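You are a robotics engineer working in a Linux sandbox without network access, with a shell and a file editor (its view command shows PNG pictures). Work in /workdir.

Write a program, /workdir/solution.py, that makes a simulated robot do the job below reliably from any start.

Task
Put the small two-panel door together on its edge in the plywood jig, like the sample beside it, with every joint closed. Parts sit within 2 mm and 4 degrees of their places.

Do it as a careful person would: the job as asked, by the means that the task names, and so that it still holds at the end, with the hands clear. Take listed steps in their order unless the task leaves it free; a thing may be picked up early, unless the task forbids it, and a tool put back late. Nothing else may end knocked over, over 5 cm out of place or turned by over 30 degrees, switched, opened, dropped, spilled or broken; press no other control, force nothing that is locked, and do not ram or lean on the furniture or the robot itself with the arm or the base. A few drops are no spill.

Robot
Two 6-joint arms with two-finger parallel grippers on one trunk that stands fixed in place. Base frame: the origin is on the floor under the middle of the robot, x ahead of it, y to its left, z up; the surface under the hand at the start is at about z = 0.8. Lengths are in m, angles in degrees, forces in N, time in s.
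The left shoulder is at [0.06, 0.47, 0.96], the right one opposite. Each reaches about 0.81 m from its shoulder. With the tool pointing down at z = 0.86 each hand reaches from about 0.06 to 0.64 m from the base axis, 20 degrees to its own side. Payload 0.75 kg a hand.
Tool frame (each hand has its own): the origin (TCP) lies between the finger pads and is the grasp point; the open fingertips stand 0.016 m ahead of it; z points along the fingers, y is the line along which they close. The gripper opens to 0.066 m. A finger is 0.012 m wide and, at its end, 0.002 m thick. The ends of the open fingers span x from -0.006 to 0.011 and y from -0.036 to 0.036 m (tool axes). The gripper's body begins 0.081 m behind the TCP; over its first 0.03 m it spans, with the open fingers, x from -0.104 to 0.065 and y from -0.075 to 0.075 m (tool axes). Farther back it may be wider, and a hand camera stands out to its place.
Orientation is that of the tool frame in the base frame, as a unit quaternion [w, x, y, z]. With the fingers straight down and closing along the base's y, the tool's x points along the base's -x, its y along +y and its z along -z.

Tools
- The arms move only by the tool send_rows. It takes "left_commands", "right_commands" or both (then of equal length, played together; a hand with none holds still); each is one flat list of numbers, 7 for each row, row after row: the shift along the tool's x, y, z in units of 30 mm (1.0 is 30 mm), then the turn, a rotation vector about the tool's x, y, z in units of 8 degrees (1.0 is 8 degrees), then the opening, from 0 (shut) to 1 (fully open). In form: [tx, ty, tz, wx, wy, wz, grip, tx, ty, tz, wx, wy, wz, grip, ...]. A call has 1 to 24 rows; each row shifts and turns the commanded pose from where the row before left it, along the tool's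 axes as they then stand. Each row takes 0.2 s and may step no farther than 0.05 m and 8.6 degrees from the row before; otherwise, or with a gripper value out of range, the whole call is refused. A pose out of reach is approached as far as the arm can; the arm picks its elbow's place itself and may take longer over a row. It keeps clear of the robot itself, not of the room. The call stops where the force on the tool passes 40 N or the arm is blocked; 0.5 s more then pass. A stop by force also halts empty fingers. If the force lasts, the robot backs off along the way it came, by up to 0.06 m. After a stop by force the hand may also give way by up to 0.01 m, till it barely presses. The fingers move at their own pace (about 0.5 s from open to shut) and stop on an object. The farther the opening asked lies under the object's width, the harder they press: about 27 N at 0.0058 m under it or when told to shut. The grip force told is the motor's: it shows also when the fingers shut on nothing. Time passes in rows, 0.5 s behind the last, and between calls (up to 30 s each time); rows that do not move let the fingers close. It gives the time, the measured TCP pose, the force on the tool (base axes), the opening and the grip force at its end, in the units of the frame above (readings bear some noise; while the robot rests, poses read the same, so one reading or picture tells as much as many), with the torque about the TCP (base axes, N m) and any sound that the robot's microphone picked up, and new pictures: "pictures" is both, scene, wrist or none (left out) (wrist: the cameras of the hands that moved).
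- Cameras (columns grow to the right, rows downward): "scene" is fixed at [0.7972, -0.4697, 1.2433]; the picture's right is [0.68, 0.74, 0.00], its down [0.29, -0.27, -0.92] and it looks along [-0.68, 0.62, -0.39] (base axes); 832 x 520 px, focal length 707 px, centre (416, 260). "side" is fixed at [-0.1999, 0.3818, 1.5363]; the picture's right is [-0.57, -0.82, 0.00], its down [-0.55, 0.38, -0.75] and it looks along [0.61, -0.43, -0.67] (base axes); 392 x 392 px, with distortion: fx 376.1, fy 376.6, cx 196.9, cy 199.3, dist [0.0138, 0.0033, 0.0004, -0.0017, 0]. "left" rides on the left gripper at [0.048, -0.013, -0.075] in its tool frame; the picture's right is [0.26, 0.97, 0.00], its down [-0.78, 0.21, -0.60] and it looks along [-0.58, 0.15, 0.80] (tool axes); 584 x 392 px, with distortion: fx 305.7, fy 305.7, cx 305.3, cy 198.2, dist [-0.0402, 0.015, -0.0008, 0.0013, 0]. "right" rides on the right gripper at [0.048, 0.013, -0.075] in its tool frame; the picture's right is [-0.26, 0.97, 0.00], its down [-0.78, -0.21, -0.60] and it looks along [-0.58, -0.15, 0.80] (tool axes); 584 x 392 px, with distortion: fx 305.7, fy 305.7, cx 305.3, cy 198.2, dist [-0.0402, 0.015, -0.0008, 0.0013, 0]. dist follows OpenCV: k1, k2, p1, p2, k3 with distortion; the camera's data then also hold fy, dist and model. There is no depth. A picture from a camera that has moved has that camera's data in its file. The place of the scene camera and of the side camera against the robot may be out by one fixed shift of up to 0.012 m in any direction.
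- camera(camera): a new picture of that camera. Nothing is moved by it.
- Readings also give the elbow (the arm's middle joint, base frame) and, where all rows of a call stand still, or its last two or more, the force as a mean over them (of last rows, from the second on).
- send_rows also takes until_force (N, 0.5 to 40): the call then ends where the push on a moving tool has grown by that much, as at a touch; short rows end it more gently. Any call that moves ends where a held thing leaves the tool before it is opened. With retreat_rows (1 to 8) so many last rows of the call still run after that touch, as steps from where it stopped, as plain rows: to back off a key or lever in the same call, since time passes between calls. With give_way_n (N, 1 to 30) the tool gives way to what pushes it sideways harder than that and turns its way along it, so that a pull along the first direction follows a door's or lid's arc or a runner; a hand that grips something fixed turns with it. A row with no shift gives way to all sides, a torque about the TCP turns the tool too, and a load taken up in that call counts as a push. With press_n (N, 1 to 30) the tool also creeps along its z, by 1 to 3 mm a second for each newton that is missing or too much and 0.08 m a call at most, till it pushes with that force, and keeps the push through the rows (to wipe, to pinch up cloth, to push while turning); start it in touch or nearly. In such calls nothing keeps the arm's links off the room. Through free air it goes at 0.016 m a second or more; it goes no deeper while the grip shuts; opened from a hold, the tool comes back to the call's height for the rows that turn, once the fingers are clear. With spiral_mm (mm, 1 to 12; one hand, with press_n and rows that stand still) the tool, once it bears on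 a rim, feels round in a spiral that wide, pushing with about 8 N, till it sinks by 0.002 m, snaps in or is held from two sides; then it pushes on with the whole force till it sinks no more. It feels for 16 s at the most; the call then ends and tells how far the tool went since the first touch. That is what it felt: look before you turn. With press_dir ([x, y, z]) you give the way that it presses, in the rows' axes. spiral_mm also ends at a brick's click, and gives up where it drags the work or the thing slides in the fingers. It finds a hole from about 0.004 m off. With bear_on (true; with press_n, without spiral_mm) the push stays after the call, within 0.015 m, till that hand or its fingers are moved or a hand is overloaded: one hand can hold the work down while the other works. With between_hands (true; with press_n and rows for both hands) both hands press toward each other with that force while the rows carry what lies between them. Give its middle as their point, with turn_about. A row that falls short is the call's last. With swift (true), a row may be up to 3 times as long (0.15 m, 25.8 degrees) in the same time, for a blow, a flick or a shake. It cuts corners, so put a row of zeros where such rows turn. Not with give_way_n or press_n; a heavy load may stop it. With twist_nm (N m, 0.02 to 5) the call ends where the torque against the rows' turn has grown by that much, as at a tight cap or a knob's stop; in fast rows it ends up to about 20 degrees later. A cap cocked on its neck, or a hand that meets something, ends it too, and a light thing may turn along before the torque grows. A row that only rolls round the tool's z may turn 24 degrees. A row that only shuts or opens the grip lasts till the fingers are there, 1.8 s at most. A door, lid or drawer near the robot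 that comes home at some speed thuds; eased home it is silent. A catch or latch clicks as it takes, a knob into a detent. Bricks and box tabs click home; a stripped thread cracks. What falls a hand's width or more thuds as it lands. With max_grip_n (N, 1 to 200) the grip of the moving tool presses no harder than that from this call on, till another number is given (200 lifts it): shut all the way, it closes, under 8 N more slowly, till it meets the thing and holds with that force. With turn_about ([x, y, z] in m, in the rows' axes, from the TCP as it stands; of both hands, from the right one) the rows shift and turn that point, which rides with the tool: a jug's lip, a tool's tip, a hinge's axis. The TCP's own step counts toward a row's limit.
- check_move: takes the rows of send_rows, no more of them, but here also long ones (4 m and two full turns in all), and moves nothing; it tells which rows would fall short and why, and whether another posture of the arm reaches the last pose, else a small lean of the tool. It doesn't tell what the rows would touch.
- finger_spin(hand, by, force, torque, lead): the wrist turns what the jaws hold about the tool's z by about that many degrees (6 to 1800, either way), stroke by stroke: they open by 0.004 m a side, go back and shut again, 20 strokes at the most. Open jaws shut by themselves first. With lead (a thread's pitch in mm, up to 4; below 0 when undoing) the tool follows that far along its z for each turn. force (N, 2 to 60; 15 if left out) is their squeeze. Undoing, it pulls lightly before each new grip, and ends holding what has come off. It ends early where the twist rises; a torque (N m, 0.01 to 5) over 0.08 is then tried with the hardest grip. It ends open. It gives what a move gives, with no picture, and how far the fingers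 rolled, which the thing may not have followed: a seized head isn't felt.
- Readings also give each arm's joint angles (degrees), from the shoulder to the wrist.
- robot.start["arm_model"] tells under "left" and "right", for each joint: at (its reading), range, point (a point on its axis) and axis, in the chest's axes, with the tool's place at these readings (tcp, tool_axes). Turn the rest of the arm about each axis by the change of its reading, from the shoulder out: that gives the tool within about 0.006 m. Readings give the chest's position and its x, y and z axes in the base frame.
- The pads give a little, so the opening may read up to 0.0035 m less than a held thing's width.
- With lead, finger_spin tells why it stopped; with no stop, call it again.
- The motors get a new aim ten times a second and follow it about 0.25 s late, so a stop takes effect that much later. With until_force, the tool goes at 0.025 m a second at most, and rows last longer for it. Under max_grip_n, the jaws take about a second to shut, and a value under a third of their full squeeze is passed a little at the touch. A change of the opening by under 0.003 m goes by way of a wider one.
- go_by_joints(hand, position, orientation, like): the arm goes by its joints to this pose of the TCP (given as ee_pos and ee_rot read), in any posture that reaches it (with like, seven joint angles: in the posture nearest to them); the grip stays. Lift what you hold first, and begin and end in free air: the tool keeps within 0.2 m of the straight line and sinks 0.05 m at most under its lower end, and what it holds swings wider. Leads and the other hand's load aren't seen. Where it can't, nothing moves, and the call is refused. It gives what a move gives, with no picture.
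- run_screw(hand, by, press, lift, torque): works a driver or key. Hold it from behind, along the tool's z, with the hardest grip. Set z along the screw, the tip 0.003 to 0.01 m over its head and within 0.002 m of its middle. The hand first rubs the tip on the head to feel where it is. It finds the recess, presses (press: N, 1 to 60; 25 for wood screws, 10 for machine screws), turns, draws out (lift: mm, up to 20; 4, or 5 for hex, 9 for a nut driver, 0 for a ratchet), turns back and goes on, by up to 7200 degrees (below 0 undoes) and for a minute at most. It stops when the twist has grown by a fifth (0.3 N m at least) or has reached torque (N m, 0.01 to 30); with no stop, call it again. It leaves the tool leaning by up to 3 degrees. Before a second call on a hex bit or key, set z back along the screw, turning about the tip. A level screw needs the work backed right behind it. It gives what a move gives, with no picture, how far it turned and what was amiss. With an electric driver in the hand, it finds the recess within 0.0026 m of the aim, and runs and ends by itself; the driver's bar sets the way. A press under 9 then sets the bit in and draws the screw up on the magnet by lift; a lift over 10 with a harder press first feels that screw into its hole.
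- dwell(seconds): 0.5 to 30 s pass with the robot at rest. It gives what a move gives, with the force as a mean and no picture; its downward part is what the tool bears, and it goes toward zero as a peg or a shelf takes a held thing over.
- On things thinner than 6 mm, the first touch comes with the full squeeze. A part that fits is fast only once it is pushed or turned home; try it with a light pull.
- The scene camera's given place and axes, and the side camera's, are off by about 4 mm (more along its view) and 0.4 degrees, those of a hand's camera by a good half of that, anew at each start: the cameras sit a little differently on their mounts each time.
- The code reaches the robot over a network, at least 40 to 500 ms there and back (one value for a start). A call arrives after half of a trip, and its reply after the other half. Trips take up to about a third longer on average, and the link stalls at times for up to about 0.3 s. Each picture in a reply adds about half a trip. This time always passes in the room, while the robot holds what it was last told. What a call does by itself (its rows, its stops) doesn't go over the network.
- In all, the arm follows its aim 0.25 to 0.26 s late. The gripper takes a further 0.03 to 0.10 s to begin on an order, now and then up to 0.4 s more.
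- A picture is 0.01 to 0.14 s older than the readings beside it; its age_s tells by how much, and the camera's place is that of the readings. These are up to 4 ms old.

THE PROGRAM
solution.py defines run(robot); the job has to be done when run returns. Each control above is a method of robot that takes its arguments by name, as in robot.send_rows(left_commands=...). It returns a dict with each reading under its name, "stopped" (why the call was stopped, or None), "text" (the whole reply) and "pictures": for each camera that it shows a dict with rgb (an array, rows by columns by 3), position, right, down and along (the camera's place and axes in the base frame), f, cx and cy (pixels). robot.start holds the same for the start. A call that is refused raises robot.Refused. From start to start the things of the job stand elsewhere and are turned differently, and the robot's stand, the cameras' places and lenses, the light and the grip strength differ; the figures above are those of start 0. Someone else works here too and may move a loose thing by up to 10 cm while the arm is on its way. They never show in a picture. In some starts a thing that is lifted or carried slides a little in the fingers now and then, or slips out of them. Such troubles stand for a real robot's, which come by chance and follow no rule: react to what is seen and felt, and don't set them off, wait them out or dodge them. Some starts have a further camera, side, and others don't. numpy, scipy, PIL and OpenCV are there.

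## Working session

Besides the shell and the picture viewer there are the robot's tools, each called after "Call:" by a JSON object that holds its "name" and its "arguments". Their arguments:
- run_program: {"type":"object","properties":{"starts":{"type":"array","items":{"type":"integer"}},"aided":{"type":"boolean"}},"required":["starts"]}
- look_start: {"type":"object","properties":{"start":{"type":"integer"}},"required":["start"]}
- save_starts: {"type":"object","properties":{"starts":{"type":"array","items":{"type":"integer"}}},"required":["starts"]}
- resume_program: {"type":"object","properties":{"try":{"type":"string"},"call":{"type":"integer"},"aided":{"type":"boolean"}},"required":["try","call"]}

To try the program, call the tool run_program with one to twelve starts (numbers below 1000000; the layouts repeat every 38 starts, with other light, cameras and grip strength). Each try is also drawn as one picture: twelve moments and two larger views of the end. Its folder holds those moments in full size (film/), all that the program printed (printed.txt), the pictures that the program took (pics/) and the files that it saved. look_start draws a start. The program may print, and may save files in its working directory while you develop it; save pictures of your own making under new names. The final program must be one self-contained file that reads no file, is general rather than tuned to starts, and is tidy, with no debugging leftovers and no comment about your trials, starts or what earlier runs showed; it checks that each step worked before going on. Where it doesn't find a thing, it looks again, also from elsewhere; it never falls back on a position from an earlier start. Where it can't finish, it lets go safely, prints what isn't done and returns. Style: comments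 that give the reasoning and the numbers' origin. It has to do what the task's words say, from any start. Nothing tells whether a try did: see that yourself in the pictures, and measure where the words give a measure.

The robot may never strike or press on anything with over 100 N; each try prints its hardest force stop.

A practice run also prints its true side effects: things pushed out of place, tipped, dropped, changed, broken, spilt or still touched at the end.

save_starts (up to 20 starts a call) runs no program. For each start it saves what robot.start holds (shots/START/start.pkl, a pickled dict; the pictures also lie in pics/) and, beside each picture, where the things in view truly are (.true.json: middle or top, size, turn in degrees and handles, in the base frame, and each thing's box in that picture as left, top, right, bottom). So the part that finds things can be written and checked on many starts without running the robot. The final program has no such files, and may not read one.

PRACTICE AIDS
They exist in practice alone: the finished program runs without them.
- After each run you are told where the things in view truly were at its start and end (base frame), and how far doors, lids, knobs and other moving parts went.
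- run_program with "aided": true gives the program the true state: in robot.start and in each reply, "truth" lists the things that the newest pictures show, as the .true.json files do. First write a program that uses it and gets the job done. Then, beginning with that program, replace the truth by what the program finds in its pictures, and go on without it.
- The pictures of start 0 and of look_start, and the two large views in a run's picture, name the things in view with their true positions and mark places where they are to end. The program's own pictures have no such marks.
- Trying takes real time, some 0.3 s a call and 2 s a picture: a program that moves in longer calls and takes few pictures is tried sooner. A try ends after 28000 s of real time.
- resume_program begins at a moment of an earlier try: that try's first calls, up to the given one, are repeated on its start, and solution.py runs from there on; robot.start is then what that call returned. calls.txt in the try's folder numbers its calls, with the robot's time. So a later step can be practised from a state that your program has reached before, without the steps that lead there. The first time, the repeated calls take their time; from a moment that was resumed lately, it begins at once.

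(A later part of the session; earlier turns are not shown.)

Call:
{"name": "run_program", "arguments": {"starts": [300,301,302,303,304,305,306,307,308,309,310,311]}}

```text
start 300: the program ran to its end; ended at 515 s after 184 calls; force stops 0; side effects: none; picture: runs/031_start300/film.png
truly, at the start (base frame, m): door stile middle [0.333, -0.029, 0.817], turned -94.0 degrees; end rail middle [0.362, -0.206, 0.809], turned -89.0 degrees; end rail middle [0.301, -0.324, 0.809], turned -96.0 degrees; cross rail middle [0.432, -0.334, 0.809], turned -74.0 degrees; raised panel middle [0.282, 0.22, 0.861], turned -90.0 degrees; raised panel middle [0.338, 0.22, 0.861], turned -90.0 degrees; door stile middle [0.234, -0.091, 0.817], turned -89.0 degrees; sample door middle [0.445, 0.27, 0.897], turned -90.0 degrees; small pigeonhole drawer middle [0.74, -0.151, 0.857], turned -1.0 degrees
truly, at the end (base frame, m): door stile middle [0.4, -0.03, 0.829], turned -90.0 degrees; end rail middle [0.4, -0.142, 0.897], turned 90.0 degrees; end rail middle [0.4, 0.083, 0.897], turned -90.0 degrees; cross rail middle [0.4, -0.03, 0.897], turned -90.0 degrees; raised panel middle [0.4, 0.027, 0.896], turned 90.0 degrees; raised panel middle [0.4, -0.085, 0.896], turned -90.0 degrees; door stile middle [0.4, -0.029, 0.964], turned -90.0 degrees; sample door middle [0.445, 0.27, 0.897], turned -90.0 degrees; dyed maple slat middle [0.56, -0.545, 0.828], turned -89.0 degrees
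The door is together.

start 301: the program ran to its end; ended at 518 s after 186 calls; force stops 0; side effects: none; picture: runs/031_start301/film.png
truly, at the start (base frame, m): door stile middle [0.344, 0.032, 0.817], turned -94.0 degrees; end rail middle [0.421, -0.167, 0.824], turned 111.0 degrees; end rail middle [0.325, -0.153, 0.809], turned 94.0 degrees; cross rail middle [0.272, -0.321, 0.809], turned -25.0 degrees; raised panel middle [0.282, 0.27, 0.861], turned -90.0 degrees; raised panel middle [0.338, 0.27, 0.861], turned -90.0 degrees; door stile middle [0.267, 0.009, 0.817], turned -105.0 degrees; sample door middle [0.445, 0.32, 0.897], turned -90.0 degrees
truly, at the end (base frame, m): door stile middle [0.4, 0.02, 0.829], turned -90.0 degrees; end rail middle [0.4, -0.092, 0.897], turned 90.0 degrees; end rail middle [0.4, 0.133, 0.897], turned -90.0 degrees; cross rail middle [0.4, 0.021, 0.897], turned -90.0 degrees; raised panel middle [0.4, 0.076, 0.896], turned 90.0 degrees; raised panel middle [0.4, -0.036, 0.896], turned 90.0 degrees; door stile middle [0.4, 0.021, 0.964], turned -90.0 degrees; sample door middle [0.445, 0.32, 0.897], turned -90.0 degrees; dyed maple slat middle [0.559, -0.495, 0.828], turned -90.0 degrees; new maple spindle middle [0.37, -0.805, 0.851], turned -90.0 degrees
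The door is together.

start 302: the program ran to its end; ended at 659 s after 212 calls; force stops 0; side effects: none; picture: runs/031_start302/film.png
truly, at the start (base frame, m): door stile middle [0.424, 0.006, 0.817], turned -81.0 degrees; end rail middle [0.432, -0.344, 0.809], turned 106.0 degrees; end rail middle [0.448, -0.212, 0.825], turned -149.0 degrees; cross rail middle [0.508, -0.168, 0.837], turned -13.0 degrees; raised panel middle [0.382, 0.22, 0.861], turned -90.0 degrees; raised panel middle [0.438, 0.22, 0.861], turned -90.0 degrees; door stile middle [0.345, -0.079, 0.817], turned -94.0 degrees; sample door middle [0.545, 0.27, 0.897], turned -90.0 degrees
truly, at the end (base frame, m): door stile middle [0.5, -0.03, 0.829], turned -90.0 degrees; end rail middle [0.501, -0.143, 0.897], turned 90.0 degrees; end rail middle [0.501, 0.083, 0.897], turned -90.0 degrees; cross rail middle [0.501, -0.03, 0.897], turned 90.0 degrees; raised panel middle [0.501, 0.027, 0.896], turned 90.0 degrees; raised panel middle [0.501, -0.086, 0.896], turned -90.0 degrees; door stile middle [0.501, -0.03, 0.964], turned -90.0 degrees; sample door middle [0.545, 0.27, 0.897], turned -90.0 degrees
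The door is together.

start 303: the program ran to its end; ended at 520 s after 181 calls; force stops 0; side effects: none; picture: runs/031_start303/film.png
truly, at the start (base frame, m): door stile middle [0.437, -0.139, 0.817], turned -82.0 degrees; end rail middle [0.448, -0.452, 0.809], turned -117.0 degrees; end rail middle [0.479, -0.327, 0.83], turned -148.0 degrees; cross rail middle [0.35, -0.377, 0.869], turned 37.0 degrees; raised panel middle [0.382, 0.12, 0.861], turned -90.0 degrees; raised panel middle [0.438, 0.12, 0.861], turned -90.0 degrees; door stile middle [0.361, -0.111, 0.817], turned -102.0 degrees; sample door middle [0.545, 0.17, 0.897], turned -90.0 degrees
truly, at the end (base frame, m): door stile middle [0.5, -0.13, 0.829], turned 90.0 degrees; end rail middle [0.5, -0.242, 0.897], turned 90.0 degrees; end rail middle [0.5, -0.017, 0.897], turned -90.0 degrees; cross rail middle [0.5, -0.129, 0.897], turned 90.0 degrees; raised panel middle [0.5, -0.186, 0.896], turned -90.0 degrees; raised panel middle [0.5, -0.073, 0.896], turned 90.0 degrees; door stile middle [0.5, -0.129, 0.964], turned 90.0 degrees
The door is together.

start 304: the program ran to its end; ended at 584 s after 199 calls; force stops 0; side effects: none; picture: runs/031_start304/film.png
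truly, at the start (base frame, m): door stile middle [0.381, 0.051, 0.817], turned -97.0 degrees; end rail middle [0.516, 0.12, 0.809], turned -13.0 degrees; end rail middle [0.314, -0.11, 0.809], turned 86.0 degrees; cross rail middle [0.471, -0.096, 0.869], turned -145.0 degrees; raised panel middle [0.332, 0.32, 0.861], turned -90.0 degrees; raised panel middle [0.388, 0.32, 0.861], turned -90.0 degrees; door stile middle [0.297, 0.103, 0.817], turned -88.0 degrees; sample door middle [0.495, 0.37, 0.897], turned -90.0 degrees
truly, at the end (base frame, m): door stile middle [0.45, 0.07, 0.829], turned -90.0 degrees; end rail middle [0.451, 0.183, 0.897], turned -90.0 degrees; end rail middle [0.451, -0.042, 0.897], turned 90.0 degrees; cross rail middle [0.45, 0.07, 0.897], turned -90.0 degrees; raised panel middle [0.451, 0.127, 0.896], turned -90.0 degrees; raised panel middle [0.451, 0.015, 0.896], turned -90.0 degrees; door stile middle [0.451, 0.07, 0.964], turned 90.0 degrees; sample door middle [0.495, 0.37, 0.897], turned -90.0 degrees; new maple spindle middle [0.42, -0.755, 0.851], turned -90.0 degrees
The door is together.

start 305: the program ran to its end; ended at 482 s after 176 calls; force stops 0; side effects: none; picture: runs/031_start305/film.png
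truly, at the start (base frame, m): door stile middle [0.383, -0.073, 0.817], turned -90.0 degrees; end rail middle [0.38, -0.434, 0.809], turned -51.0 degrees; end rail middle [0.471, -0.253, 0.809], turned 106.0 degrees; cross rail middle [0.379, -0.436, 0.827], turned -166.0 degrees; raised panel middle [0.332, 0.17, 0.861], turned -90.0 degrees; raised panel middle [0.388, 0.17, 0.861], turned -90.0 degrees; door stile middle [0.313, -0.05, 0.817], turned -93.0 degrees; sample door middle [0.495, 0.22, 0.897], turned -90.0 degrees
truly, at the end (base frame, m): door stile middle [0.45, -0.08, 0.829], turned -90.0 degrees; end rail middle [0.451, 0.033, 0.897], turned -90.0 degrees; end rail middle [0.451, -0.192, 0.897], turned 90.0 degrees; cross rail middle [0.451, -0.08, 0.897], turned -90.0 degrees; raised panel middle [0.451, -0.136, 0.896], turned -90.0 degrees; raised panel middle [0.451, -0.024, 0.896], turned -90.0 degrees; door stile middle [0.451, -0.08, 0.964], turned -90.0 degrees; sample door middle [0.495, 0.22, 0.897], turned -90.0 degrees
The door is together.

start 306: the program ran to its end; ended at 563 s after 192 calls; force stops 0; side effects: none; picture: runs/031_start306/film.png
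truly, at the start (base frame, m): door stile middle [0.334, -0.155, 0.817], turned -100.0 degrees; end rail middle [0.337, -0.506, 0.809], turned 84.0 degrees; end rail middle [0.434, -0.157, 0.837], turned 94.0 degrees; cross rail middle [0.351, -0.44, 0.809], turned 94.0 degrees; raised panel middle [0.282, 0.12, 0.861], turned -90.0 degrees; raised panel middle [0.338, 0.12, 0.861], turned -90.0 degrees; door stile middle [0.236, -0.174, 0.817], turned -91.0 degrees; sample door middle [0.445, 0.17, 0.897], turned -90.0 degrees; paper-wrapped board middle [0.702, -0.038, 0.815], turned -90.0 degrees; small pigeonhole drawer middle [0.75, -0.01, 0.857], turned -178.0 degrees
truly, at the end (base frame, m): door stile middle [0.4, -0.13, 0.829], turned 90.0 degrees; end rail middle [0.4, -0.242, 0.897], turned 90.0 degrees; end rail middle [0.401, -0.017, 0.897], turned -90.0 degrees; cross rail middle [0.401, -0.13, 0.897], turned 90.0 degrees; raised panel middle [0.401, -0.186, 0.896], turned -90.0 degrees; raised panel middle [0.401, -0.073, 0.896], turned -90.0 degrees; door stile middle [0.401, -0.129, 0.964], turned 90.0 degrees; dyed maple slat middle [0.559, -0.645, 0.828], turned -90.0 degrees
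Setback: the stile has moved.
The door is together.

start 307: the program ran to its end; ended at 505 s after 167 calls; force stops 0; side effects: none; picture: runs/031_start307/film.png
truly, at the start (base frame, m): door stile middle [0.321, -0.102, 0.817], turned -93.0 degrees; end rail middle [0.482, -0.307, 0.819], turned -163.0 degrees; end rail middle [0.242, -0.402, 0.809], turned 60.0 degrees; cross rail middle [0.424, -0.387, 0.809], turned 79.0 degrees; raised panel middle [0.282, 0.17, 0.861], turned -90.0 degrees; raised panel middle [0.338, 0.17, 0.861], turned -90.0 degrees; door stile middle [0.27, -0.042, 0.817], turned -95.0 degrees; sample door middle [0.445, 0.22, 0.897], turned -90.0 degrees; dyed maple slat middle [0.56, -0.595, 0.828], turned -89.0 degrees
truly, at the end (base frame, m): door stile middle [0.4, -0.08, 0.829], turned 90.0 degrees; end rail middle [0.4, 0.033, 0.897], turned -90.0 degrees; end rail middle [0.4, -0.192, 0.897], turned 90.0 degrees; cross rail middle [0.4, -0.08, 0.897], turned 90.0 degrees; raised panel middle [0.4, -0.136, 0.896], turned -90.0 degrees; raised panel middle [0.4, -0.024, 0.896], turned -90.0 degrees; door stile middle [0.4, -0.08, 0.964], turned -90.0 degrees; sample door middle [0.445, 0.22, 0.897], turned -90.0 degrees; dyed maple slat middle [0.56, -0.595, 0.828], turned -89.0 degrees
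The door is together.

start 308: the program ran to its end; ended at 597 s after 183 calls; force stops 0; side effects: none; picture: runs/031_start308/film.png
truly, at the start (base frame, m): door stile middle [0.316, -0.062, 0.817], turned 86.0 degrees; end rail middle [0.501, -0.333, 0.835], turned 90.0 degrees; end rail middle [0.358, -0.256, 0.809], turned -83.0 degrees; cross rail middle [0.251, -0.332, 0.809], turned 0.0 degrees; raised panel middle [0.282, 0.17, 0.861], turned -90.0 degrees; raised panel middle [0.338, 0.17, 0.861], turned -90.0 degrees; door stile middle [0.248, -0.091, 0.817], turned -83.0 degrees; sample door middle [0.445, 0.22, 0.897], turned -90.0 degrees
truly, at the end (base frame, m): door stile middle [0.4, -0.08, 0.829], turned -90.0 degrees; end rail middle [0.401, -0.193, 0.897], turned 90.0 degrees; end rail middle [0.4, 0.032, 0.897], turned -90.0 degrees; cross rail middle [0.401, -0.081, 0.897], turned -90.0 degrees; raised panel middle [0.401, -0.137, 0.896], turned -90.0 degrees; raised panel middle [0.401, -0.025, 0.896], turned 90.0 degrees; door stile middle [0.401, -0.081, 0.964], turned 90.0 degrees; sample door middle [0.445, 0.22, 0.897], turned -90.0 degrees; dyed maple slat middle [0.559, -0.595, 0.828], turned -90.0 degrees
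The door is together.

start 309: the program ran to its end; ended at 686 s after 216 calls; force stops 0; side effects: none; picture: runs/031_start309/film.png
truly, at the start (base frame, m): door stile middle [0.317, 0.05, 0.818], turned -90.0 degrees; end rail middle [0.311, 0.059, 0.858], turned 91.0 degrees; end rail middle [0.322, -0.329, 0.809], turned 28.0 degrees; cross rail middle [0.414, -0.285, 0.809], turned 77.0 degrees; raised panel middle [0.282, 0.27, 0.861], turned -90.0 degrees; raised panel middle [0.338, 0.27, 0.861], turned -90.0 degrees; door stile middle [0.248, -0.056, 0.817], turned -93.0 degrees; sample door middle [0.445, 0.32, 0.897], turned -90.0 degrees; paper-wrapped board middle [0.702, 0.112, 0.815], turned -90.0 degrees; small pigeonhole drawer middle [0.74, -0.101, 0.857], turned -1.0 degrees; small pigeonhole drawer middle [0.75, 0.14, 0.857], turned -178.0 degrees
truly, at the end (base frame, m): door stile middle [0.4, 0.021, 0.829], turned -90.0 degrees; end rail middle [0.401, 0.133, 0.897], turned -90.0 degrees; end rail middle [0.4, -0.092, 0.897], turned 90.0 degrees; cross rail middle [0.4, 0.021, 0.897], turned 90.0 degrees; raised panel middle [0.401, 0.077, 0.896], turned 90.0 degrees; raised panel middle [0.4, -0.035, 0.896], turned -90.0 degrees; door stile middle [0.4, 0.021, 0.964], turned -90.0 degrees; sample door middle [0.445, 0.32, 0.897], turned -90.0 degrees; dyed maple slat middle [0.56, -0.495, 0.828], turned -89.0 degrees; new maple spindle middle [0.37, -0.805, 0.851], turned -90.0 degrees
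Setback: the rail has slipped out of the right hand.
Setback: the right arm was stopped (stopped in row 1 (right hand): the held thing left the tool; the commanded pose is now the measured one).
The door is together.

start 310: the program ran to its end; ended at 791 s after 240 calls; force stops 0; side effects: none; picture: runs/031_start310/film.png
truly, at the start (base frame, m): door stile middle [0.324, -0.098, 0.817], turned -89.0 degrees; end rail middle [0.453, -0.169, 0.809], turned 1.0 degrees; end rail middle [0.348, -0.38, 0.809], turned 8.0 degrees; cross rail middle [0.447, -0.319, 0.809], turned -80.0 degrees; raised panel middle [0.282, 0.22, 0.861], turned -90.0 degrees; raised panel middle [0.338, 0.22, 0.861], turned -90.0 degrees; door stile middle [0.239, 0.01, 0.817], turned -88.0 degrees; sample door middle [0.445, 0.27, 0.897], turned -90.0 degrees; paper-wrapped board middle [0.702, 0.062, 0.815], turned -90.0 degrees
truly, at the end (base frame, m): door stile middle [0.4, -0.03, 0.829], turned 90.0 degrees; end rail middle [0.4, 0.083, 0.897], turned -90.0 degrees; end rail middle [0.401, -0.142, 0.897], turned 90.0 degrees; cross rail middle [0.401, -0.03, 0.897], turned -90.0 degrees; raised panel middle [0.4, 0.026, 0.896], turned 90.0 degrees; raised panel middle [0.401, -0.085, 0.896], turned 90.0 degrees; door stile middle [0.401, -0.03, 0.964], turned -90.0 degrees; sample door middle [0.445, 0.27, 0.897], turned -90.0 degrees; dyed maple slat middle [0.56, -0.545, 0.828], turned -89.0 degrees
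Setback: the right arm was stopped (stopped in row 9 (right hand): the held thing left the tool; the commanded pose is now the measured one).
The door is together.

start 311: the program ran to its end; ended at 747 s after 235 calls; force stops 0; side effects: none; picture: runs/031_start311/film.png
truly, at the start (base frame, m): door stile middle [0.311, -0.053, 0.817], turned -94.0 degrees; end rail middle [0.39, -0.357, 0.809], turned -65.0 degrees; end rail middle [0.438, -0.218, 0.825], turned -116.0 degrees; cross rail middle [0.303, -0.318, 0.809], turned 95.0 degrees; raised panel middle [0.282, 0.22, 0.861], turned -90.0 degrees; raised panel middle [0.338, 0.22, 0.861], turned -90.0 degrees; door stile middle [0.254, -0.01, 0.817], turned -87.0 degrees; sample door middle [0.445, 0.27, 0.897], turned -90.0 degrees
truly, at the end (base frame, m): door stile middle [0.4, -0.029, 0.829], turned 90.0 degrees; end rail middle [0.4, -0.142, 0.897], turned 90.0 degrees; end rail middle [0.4, 0.083, 0.897], turned -90.0 degrees; cross rail middle [0.4, -0.029, 0.897], turned -90.0 degrees; raised panel middle [0.4, 0.026, 0.896], turned 90.0 degrees; raised panel middle [0.4, -0.086, 0.896], turned 90.0 degrees; door stile middle [0.4, -0.03, 0.964], turned -90.0 degrees; sample door middle [0.445, 0.27, 0.897], turned -90.0 degrees; dyed maple slat middle [0.56, -0.545, 0.828], turned -89.0 degrees
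Setback: the rail did not come up as it should.
Setback: the right arm was stopped (stopped in row 10 (right hand): the held thing left the tool; the commanded pose is now the measured one).
The door is together.
```

View /workdir/runs/031_start309/film.png

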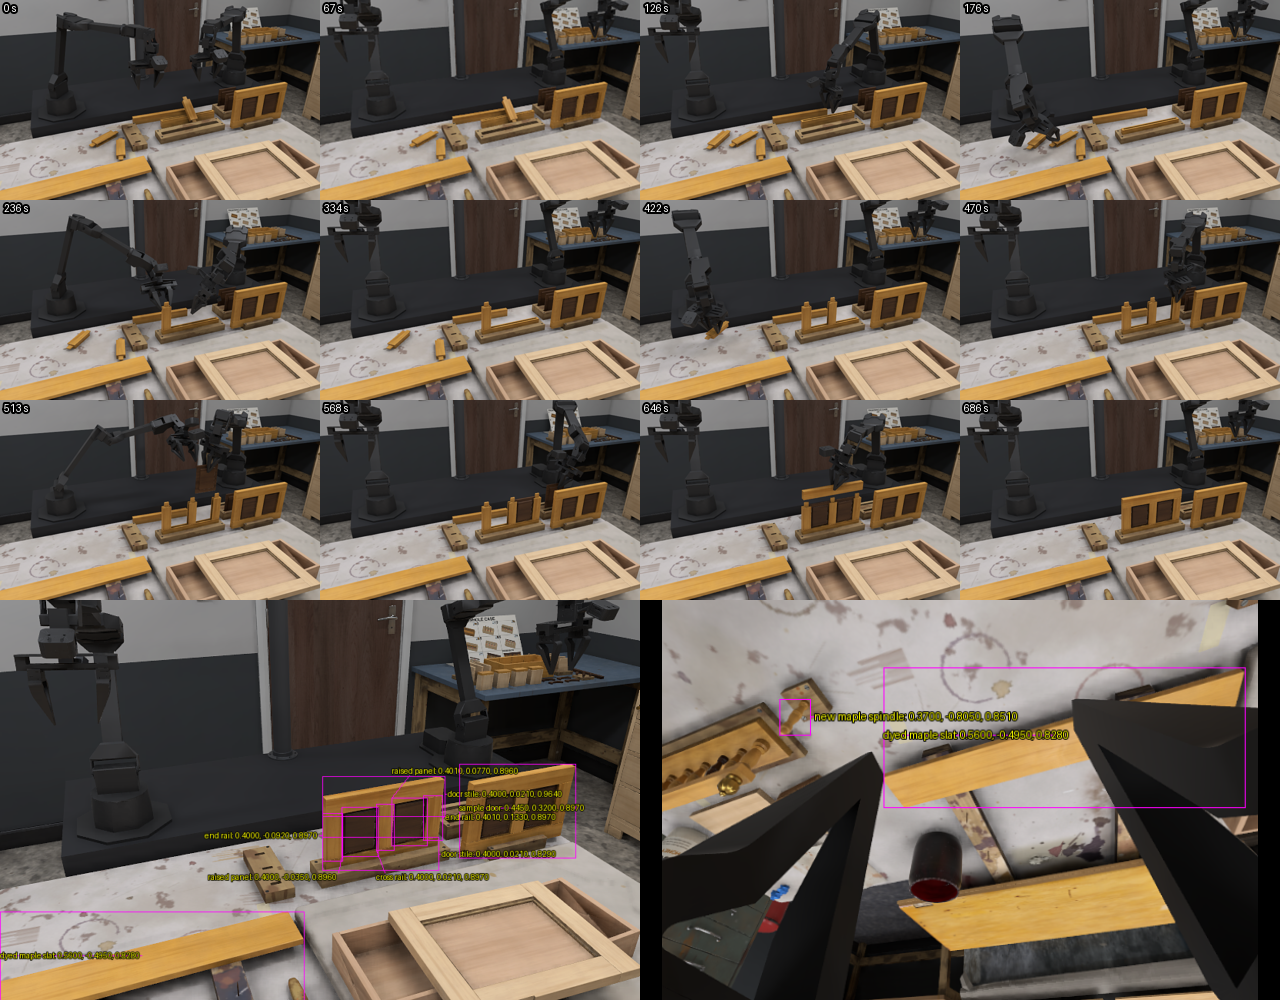

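```bash
cd /workdir; ls runs/031_start309 runs/031_start309/film; cat runs/031_start309/printed.txt; ls runs | grep 030
```

```text
runs/031_start309:
calls.txt
film
film.png
pics
printed.txt
solution.py

runs/031_start309/film:
00_0s.png
01_67s.png
02_126s.png
03_176s.png
04_236s.png
05_334s.png
06_422s.png
07_470s.png
08_513s.png
09_568s.png
10_646s.png
11_686s.png
Setback: the rail has slipped out of the right hand.
Setback: the right arm was stopped (stopped in row 1 (right hand): the held thing left the tool; the commanded pose is now the measured one).
The door is together.
```

Call:
{"name": "run_program", "arguments": {"starts": [312,313,314,315,316,317,318,319,320,321,322,323]}}

```text
start 312: the program ran to its end; ended at 633 s after 213 calls; force stops 0; side effects: none; picture: runs/032_start312/film.png
truly, at the start (base frame, m): door stile middle [0.384, -0.072, 0.817], turned -91.0 degrees; end rail middle [0.4, -0.248, 0.821], turned -101.0 degrees; end rail middle [0.474, -0.257, 0.809], turned -87.0 degrees; cross rail middle [0.354, -0.395, 0.809], turned -87.0 degrees; raised panel middle [0.332, 0.17, 0.861], turned -90.0 degrees; raised panel middle [0.388, 0.17, 0.861], turned -90.0 degrees; door stile middle [0.296, -0.078, 0.817], turned -83.0 degrees; sample door middle [0.495, 0.22, 0.897], turned -90.0 degrees
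truly, at the end (base frame, m): door stile middle [0.45, -0.08, 0.829], turned -90.0 degrees; end rail middle [0.451, 0.033, 0.897], turned -90.0 degrees; end rail middle [0.451, -0.193, 0.897], turned 90.0 degrees; cross rail middle [0.451, -0.08, 0.897], turned -90.0 degrees; raised panel middle [0.451, -0.136, 0.896], turned -90.0 degrees; raised panel middle [0.45, -0.024, 0.896], turned -90.0 degrees; door stile middle [0.451, -0.08, 0.964], turned -90.0 degrees; sample door middle [0.495, 0.22, 0.897], turned -90.0 degrees
Setback: the left arm was stopped (stopped in row 9 (left hand): the held thing left the tool; the commanded pose is now the measured one).
The door is together.

start 313: the program ran to its end; ended at 601 s after 195 calls; force stops 0; side effects: none; picture: runs/032_start313/film.png
truly, at the start (base frame, m): door stile middle [0.334, -0.065, 0.817], turned -89.0 degrees; end rail middle [0.471, -0.285, 0.809], turned 9.0 degrees; end rail middle [0.316, -0.352, 0.809], turned -106.0 degrees; cross rail middle [0.389, -0.21, 0.827], turned 83.0 degrees; raised panel middle [0.282, 0.22, 0.861], turned -90.0 degrees; raised panel middle [0.338, 0.22, 0.861], turned -90.0 degrees; door stile middle [0.243, -0.075, 0.817], turned -92.0 degrees; sample door middle [0.445, 0.27, 0.897], turned -90.0 degrees
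truly, at the end (base frame, m): door stile middle [0.4, -0.031, 0.829], turned 90.0 degrees; end rail middle [0.4, -0.143, 0.897], turned 90.0 degrees; end rail middle [0.4, 0.082, 0.897], turned -90.0 degrees; cross rail middle [0.4, -0.031, 0.897], turned -90.0 degrees; raised panel middle [0.4, 0.025, 0.896], turned 90.0 degrees; raised panel middle [0.4, -0.087, 0.896], turned 90.0 degrees; door stile middle [0.4, -0.031, 0.964], turned 90.0 degrees; sample door middle [0.445, 0.27, 0.897], turned -90.0 degrees; dyed maple slat middle [0.559, -0.545, 0.828], turned -90.0 degrees
The door is together.

start 314: the program ran to its end; ended at 553 s after 184 calls; force stops 0; side effects: none; picture: runs/032_start314/film.png
truly, at the start (base frame, m): door stile middle [0.325, -0.045, 0.817], turned -86.0 degrees; end rail middle [0.427, -0.167, 0.821], turned 90.0 degrees; end rail middle [0.469, -0.158, 0.809], turned 1.0 degrees; cross rail middle [0.312, -0.336, 0.809], turned 0.0 degrees; raised panel middle [0.282, 0.27, 0.861], turned -90.0 degrees; raised panel middle [0.338, 0.27, 0.861], turned -90.0 degrees; door stile middle [0.242, -0.069, 0.817], turned -89.0 degrees; sample door middle [0.445, 0.32, 0.897], turned -90.0 degrees; small pigeonhole drawer middle [0.74, -0.101, 0.857], turned -1.0 degrees
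truly, at the end (base frame, m): door stile middle [0.4, 0.02, 0.829], turned -90.0 degrees; end rail middle [0.401, -0.092, 0.897], turned 90.0 degrees; end rail middle [0.401, 0.133, 0.897], turned -90.0 degrees; cross rail middle [0.401, 0.02, 0.897], turned -90.0 degrees; raised panel middle [0.4, 0.077, 0.896], turned -90.0 degrees; raised panel middle [0.401, -0.036, 0.896], turned 90.0 degrees; door stile middle [0.4, 0.02, 0.964], turned -90.0 degrees; sample door middle [0.445, 0.32, 0.897], turned -90.0 degrees; dyed maple slat middle [0.56, -0.495, 0.828], turned -89.0 degrees; new maple spindle middle [0.37, -0.805, 0.851], turned -90.0 degrees
The door is together.

start 315: the program ran to its end; ended at 623 s after 209 calls; force stops 0; side effects: none; picture: runs/032_start315/film.png
truly, at the start (base frame, m): door stile middle [0.432, 0.056, 0.817], turned 86.0 degrees; end rail middle [0.563, 0.051, 0.809], turned -4.0 degrees; end rail middle [0.396, -0.285, 0.809], turned -60.0 degrees; cross rail middle [0.327, -0.114, 0.817], turned 37.0 degrees; raised panel middle [0.382, 0.32, 0.861], turned -90.0 degrees; raised panel middle [0.438, 0.32, 0.861], turned -90.0 degrees; door stile middle [0.347, 0.11, 0.817], turned -98.0 degrees; sample door middle [0.545, 0.37, 0.897], turned -90.0 degrees
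truly, at the end (base frame, m): door stile middle [0.5, 0.071, 0.829], turned 90.0 degrees; end rail middle [0.5, 0.183, 0.897], turned -90.0 degrees; end rail middle [0.5, -0.042, 0.897], turned 90.0 degrees; cross rail middle [0.5, 0.071, 0.897], turned 90.0 degrees; raised panel middle [0.5, 0.127, 0.896], turned 90.0 degrees; raised panel middle [0.5, 0.015, 0.896], turned -90.0 degrees; door stile middle [0.5, 0.071, 0.964], turned -90.0 degrees; sample door middle [0.545, 0.37, 0.897], turned -90.0 degrees; new maple spindle middle [0.47, -0.755, 0.851], turned -90.0 degrees
Setback: the stile is not where it was.
The door is together.

start 316: the program ran to its end; ended at 563 s after 199 calls; force stops 0; side effects: none; picture: runs/032_start316/film.png
truly, at the start (base frame, m): door stile middle [0.342, 0.007, 0.817], turned -97.0 degrees; end rail middle [0.42, -0.396, 0.809], turned -14.0 degrees; end rail middle [0.376, -0.382, 0.809], turned 156.0 degrees; cross rail middle [0.297, -0.375, 0.809], turned -180.0 degrees; raised panel middle [0.282, 0.22, 0.861], turned -90.0 degrees; raised panel middle [0.338, 0.22, 0.861], turned -90.0 degrees; door stile middle [0.279, 0.008, 0.817], turned -94.0 degrees; sample door middle [0.445, 0.27, 0.897], turned -90.0 degrees; small pigeonhole drawer middle [0.74, -0.151, 0.857], turned -1.0 degrees; dyed maple slat middle [0.56, -0.545, 0.828], turned -89.0 degrees
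truly, at the end (base frame, m): door stile middle [0.4, -0.03, 0.829], turned -90.0 degrees; end rail middle [0.401, -0.142, 0.897], turned 90.0 degrees; end rail middle [0.401, 0.083, 0.897], turned -90.0 degrees; cross rail middle [0.401, -0.03, 0.897], turned -90.0 degrees; raised panel middle [0.4, 0.027, 0.896], turned 90.0 degrees; raised panel middle [0.401, -0.085, 0.896], turned -90.0 degrees; door stile middle [0.401, -0.03, 0.964], turned -90.0 degrees; sample door middle [0.445, 0.27, 0.897], turned -90.0 degrees; dyed maple slat middle [0.56, -0.545, 0.828], turned -89.0 degrees
The door is together.

start 317: the program ran to its end; ended at 609 s after 195 calls; force stops 0; side effects: none; picture: runs/032_start317/film.png
truly, at the start (base frame, m): door stile middle [0.345, -0.025, 0.817], turned -88.0 degrees; end rail middle [0.268, -0.216, 0.82], turned -77.0 degrees; end rail middle [0.235, -0.162, 0.809], turned 162.0 degrees; cross rail middle [0.406, -0.328, 0.809], turned -75.0 degrees; raised panel middle [0.282, 0.22, 0.861], turned -90.0 degrees; raised panel middle [0.338, 0.22, 0.861], turned -90.0 degrees; door stile middle [0.293, -0.051, 0.817], turned -89.0 degrees; sample door middle [0.445, 0.27, 0.897], turned -90.0 degrees; small pigeonhole drawer middle [0.74, -0.151, 0.857], turned -1.0 degrees; dyed maple slat middle [0.56, -0.545, 0.828], turned -89.0 degrees
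truly, at the end (base frame, m): door stile middle [0.4, -0.029, 0.829], turned -90.0 degrees; end rail middle [0.4, -0.142, 0.897], turned 90.0 degrees; end rail middle [0.401, 0.083, 0.897], turned -90.0 degrees; cross rail middle [0.401, -0.03, 0.897], turned 90.0 degrees; raised panel middle [0.4, 0.026, 0.896], turned -90.0 degrees; raised panel middle [0.4, -0.086, 0.896], turned -90.0 degrees; door stile middle [0.4, -0.029, 0.964], turned 90.0 degrees; sample door middle [0.445, 0.27, 0.897], turned -90.0 degrees; dyed maple slat middle [0.56, -0.545, 0.828], turned -89.0 degrees
The door is together.

start 318: the program ran to its end; ended at 570 s after 201 calls; force stops 0; side effects: none; picture: runs/032_start318/film.png
truly, at the start (base frame, m): door stile middle [0.373, -0.085, 0.817], turned -95.0 degrees; end rail middle [0.34, -0.189, 0.817], turned 173.0 degrees; end rail middle [0.456, -0.402, 0.809], turned -64.0 degrees; cross rail middle [0.401, -0.257, 0.809], turned 100.0 degrees; raised panel middle [0.332, 0.17, 0.861], turned -90.0 degrees; raised panel middle [0.388, 0.17, 0.861], turned -90.0 degrees; door stile middle [0.304, -0.098, 0.817], turned -90.0 degrees; sample door middle [0.495, 0.22, 0.897], turned -90.0 degrees; dyed maple slat middle [0.61, -0.595, 0.828], turned -89.0 degrees; small pigeonhole drawer middle [0.79, -0.201, 0.857], turned -1.0 degrees
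truly, at the end (base frame, m): door stile middle [0.45, -0.08, 0.829], turned 90.0 degrees; end rail middle [0.451, 0.033, 0.897], turned -90.0 degrees; end rail middle [0.451, -0.192, 0.897], turned 90.0 degrees; cross rail middle [0.451, -0.08, 0.897], turned 90.0 degrees; raised panel middle [0.451, -0.136, 0.896], turned -90.0 degrees; raised panel middle [0.451, -0.024, 0.896], turned -90.0 degrees; door stile middle [0.451, -0.08, 0.964], turned 90.0 degrees; sample door middle [0.495, 0.22, 0.897], turned -90.0 degrees
The door is together.

start 319: the program ran to its end; ended at 854 s after 276 calls; force stops 0; side effects: none; picture: runs/032_start319/film.png
truly, at the start (base frame, m): door stile middle [0.343, 0.059, 0.817], turned -84.0 degrees; end rail middle [0.292, -0.294, 0.809], turned 105.0 degrees; end rail middle [0.472, 0.133, 0.815], turned -10.0 degrees; cross rail middle [0.461, 0.023, 0.809], turned -12.0 degrees; raised panel middle [0.282, 0.32, 0.861], turned -90.0 degrees; raised panel middle [0.338, 0.32, 0.861], turned -90.0 degrees; door stile middle [0.263, 0.113, 0.817], turned -78.0 degrees; sample door middle [0.445, 0.37, 0.897], turned -90.0 degrees; small pigeonhole drawer middle [0.74, -0.052, 0.857], turned -1.0 degrees; paper-wrapped board middle [0.702, 0.162, 0.815], turned -90.0 degrees
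truly, at the end (base frame, m): door stile middle [0.4, 0.07, 0.829], turned 90.0 degrees; end rail middle [0.4, -0.043, 0.897], turned 90.0 degrees; end rail middle [0.4, 0.183, 0.897], turned -90.0 degrees; cross rail middle [0.4, 0.07, 0.897], turned 90.0 degrees; raised panel middle [0.4, 0.126, 0.896], turned 90.0 degrees; raised panel middle [0.4, 0.014, 0.896], turned 90.0 degrees; door stile middle [0.4, 0.07, 0.964], turned 90.0 degrees; sample door middle [0.445, 0.37, 0.897], turned -90.0 degrees; new maple spindle middle [0.37, -0.755, 0.851], turned -90.0 degrees; brass finial middle [0.4, -0.862, 0.927], turned -90.0 degrees; dyed maple slat middle [0.559, -0.445, 0.828], turned -90.0 degrees
Setback: the rail has moved.
Setback: the rail is not where it was put down.
The door is together.

start 320: the program ran to its end; ended at 595 s after 208 calls; force stops 0; side effects: none; picture: runs/032_start320/film.png
truly, at the start (base frame, m): door stile middle [0.365, -0.061, 0.817], turned -95.0 degrees; end rail middle [0.416, -0.25, 0.809], turned 79.0 degrees; end rail middle [0.511, -0.138, 0.809], turned -178.0 degrees; cross rail middle [0.518, -0.277, 0.809], turned 2.0 degrees; raised panel middle [0.332, 0.17, 0.861], turned -90.0 degrees; raised panel middle [0.388, 0.17, 0.861], turned -90.0 degrees; door stile middle [0.31, -0.153, 0.817], turned -86.0 degrees; sample door middle [0.495, 0.22, 0.897], turned -90.0 degrees
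truly, at the end (base frame, m): door stile middle [0.45, -0.08, 0.829], turned -90.0 degrees; end rail middle [0.451, 0.033, 0.897], turned -90.0 degrees; end rail middle [0.45, -0.193, 0.897], turned 90.0 degrees; cross rail middle [0.451, -0.08, 0.897], turned 90.0 degrees; raised panel middle [0.451, -0.136, 0.896], turned -90.0 degrees; raised panel middle [0.451, -0.024, 0.896], turned -90.0 degrees; door stile middle [0.451, -0.08, 0.964], turned 90.0 degrees; sample door middle [0.495, 0.22, 0.897], turned -90.0 degrees
Setback: the stile is not where it was.
The door is together.

start 321: the program ran to its end; ended at 553 s after 185 calls; force stops 0; side effects: none; picture: runs/032_start321/film.png
truly, at the start (base frame, m): door stile middle [0.361, 0.027, 0.817], turned -88.0 degrees; end rail middle [0.376, -0.348, 0.809], turned -106.0 degrees; end rail middle [0.39, -0.153, 0.809], turned 81.0 degrees; cross rail middle [0.506, 0.001, 0.817], turned -167.0 degrees; raised panel middle [0.332, 0.27, 0.861], turned -90.0 degrees; raised panel middle [0.388, 0.27, 0.861], turned -90.0 degrees; door stile middle [0.298, 0.055, 0.817], turned -99.0 degrees; sample door middle [0.495, 0.32, 0.897], turned -90.0 degrees
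truly, at the end (base frame, m): door stile middle [0.45, 0.019, 0.829], turned -90.0 degrees; end rail middle [0.451, -0.093, 0.897], turned 90.0 degrees; end rail middle [0.45, 0.132, 0.897], turned -90.0 degrees; cross rail middle [0.45, 0.019, 0.897], turned -90.0 degrees; raised panel middle [0.45, 0.075, 0.896], turned -90.0 degrees; raised panel middle [0.45, -0.036, 0.896], turned 90.0 degrees; door stile middle [0.45, 0.019, 0.964], turned -90.0 degrees; sample door middle [0.495, 0.32, 0.897], turned -90.0 degrees; new maple spindle middle [0.42, -0.805, 0.851], turned -90.0 degrees
The door is together.

start 322: the program ran to its end; ended at 667 s after 215 calls; force stops 0; side effects: none; picture: runs/032_start322/film.png
truly, at the start (base frame, m): door stile middle [0.305, -0.056, 0.817], turned -92.0 degrees; end rail middle [0.499, -0.271, 0.838], turned 82.0 degrees; end rail middle [0.407, -0.329, 0.809], turned 80.0 degrees; cross rail middle [0.257, -0.415, 0.809], turned -169.0 degrees; raised panel middle [0.282, 0.22, 0.861], turned -90.0 degrees; raised panel middle [0.338, 0.22, 0.861], turned -90.0 degrees; door stile middle [0.23, -0.029, 0.817], turned -92.0 degrees; sample door middle [0.445, 0.27, 0.897], turned -90.0 degrees
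truly, at the end (base frame, m): door stile middle [0.4, -0.03, 0.829], turned -90.0 degrees; end rail middle [0.401, -0.142, 0.897], turned 90.0 degrees; end rail middle [0.401, 0.083, 0.897], turned -90.0 degrees; cross rail middle [0.401, -0.029, 0.897], turned -90.0 degrees; raised panel middle [0.401, 0.027, 0.896], turned -90.0 degrees; raised panel middle [0.401, -0.085, 0.896], turned 90.0 degrees; door stile middle [0.401, -0.029, 0.964], turned -90.0 degrees; sample door middle [0.445, 0.27, 0.897], turned -90.0 degrees; dyed maple slat middle [0.559, -0.545, 0.828], turned -90.0 degrees
Setback: the stile is not where it was.
Setback: the panel is not where it was.
The door is together.

start 323: the program ran to its end; ended at 613 s after 211 calls; force stops 0; side effects: none; picture: runs/032_start323/film.png
truly, at the start (base frame, m): door stile middle [0.33, 0.06, 0.817], turned -81.0 degrees; end rail middle [0.297, -0.16, 0.822], turned 95.0 degrees; end rail middle [0.311, -0.279, 0.809], turned 69.0 degrees; cross rail middle [0.272, -0.329, 0.809], turned 55.0 degrees; raised panel middle [0.282, 0.27, 0.861], turned -90.0 degrees; raised panel middle [0.338, 0.27, 0.861], turned -90.0 degrees; door stile middle [0.247, -0.064, 0.817], turned -100.0 degrees; sample door middle [0.445, 0.32, 0.897], turned -90.0 degrees; paper-wrapped board middle [0.702, 0.112, 0.815], turned -90.0 degrees
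truly, at the end (base frame, m): door stile middle [0.4, 0.02, 0.829], turned 90.0 degrees; end rail middle [0.4, 0.133, 0.897], turned -90.0 degrees; end rail middle [0.4, -0.092, 0.897], turned 90.0 degrees; cross rail middle [0.4, 0.021, 0.897], turned 91.0 degrees; raised panel middle [0.4, 0.077, 0.896], turned 90.0 degrees; raised panel middle [0.4, -0.035, 0.896], turned 90.0 degrees; door stile middle [0.4, 0.02, 0.964], turned -90.0 degrees; sample door middle [0.445, 0.32, 0.897], turned -90.0 degrees; dyed maple slat middle [0.559, -0.495, 0.828], turned -90.0 degrees; new maple spindle middle [0.37, -0.805, 0.851], turned -90.0 degrees
Setback: the right arm was stopped (stopped in row 9 (right hand): the held thing left the tool; the commanded pose is now the measured one).
The door is together.
```

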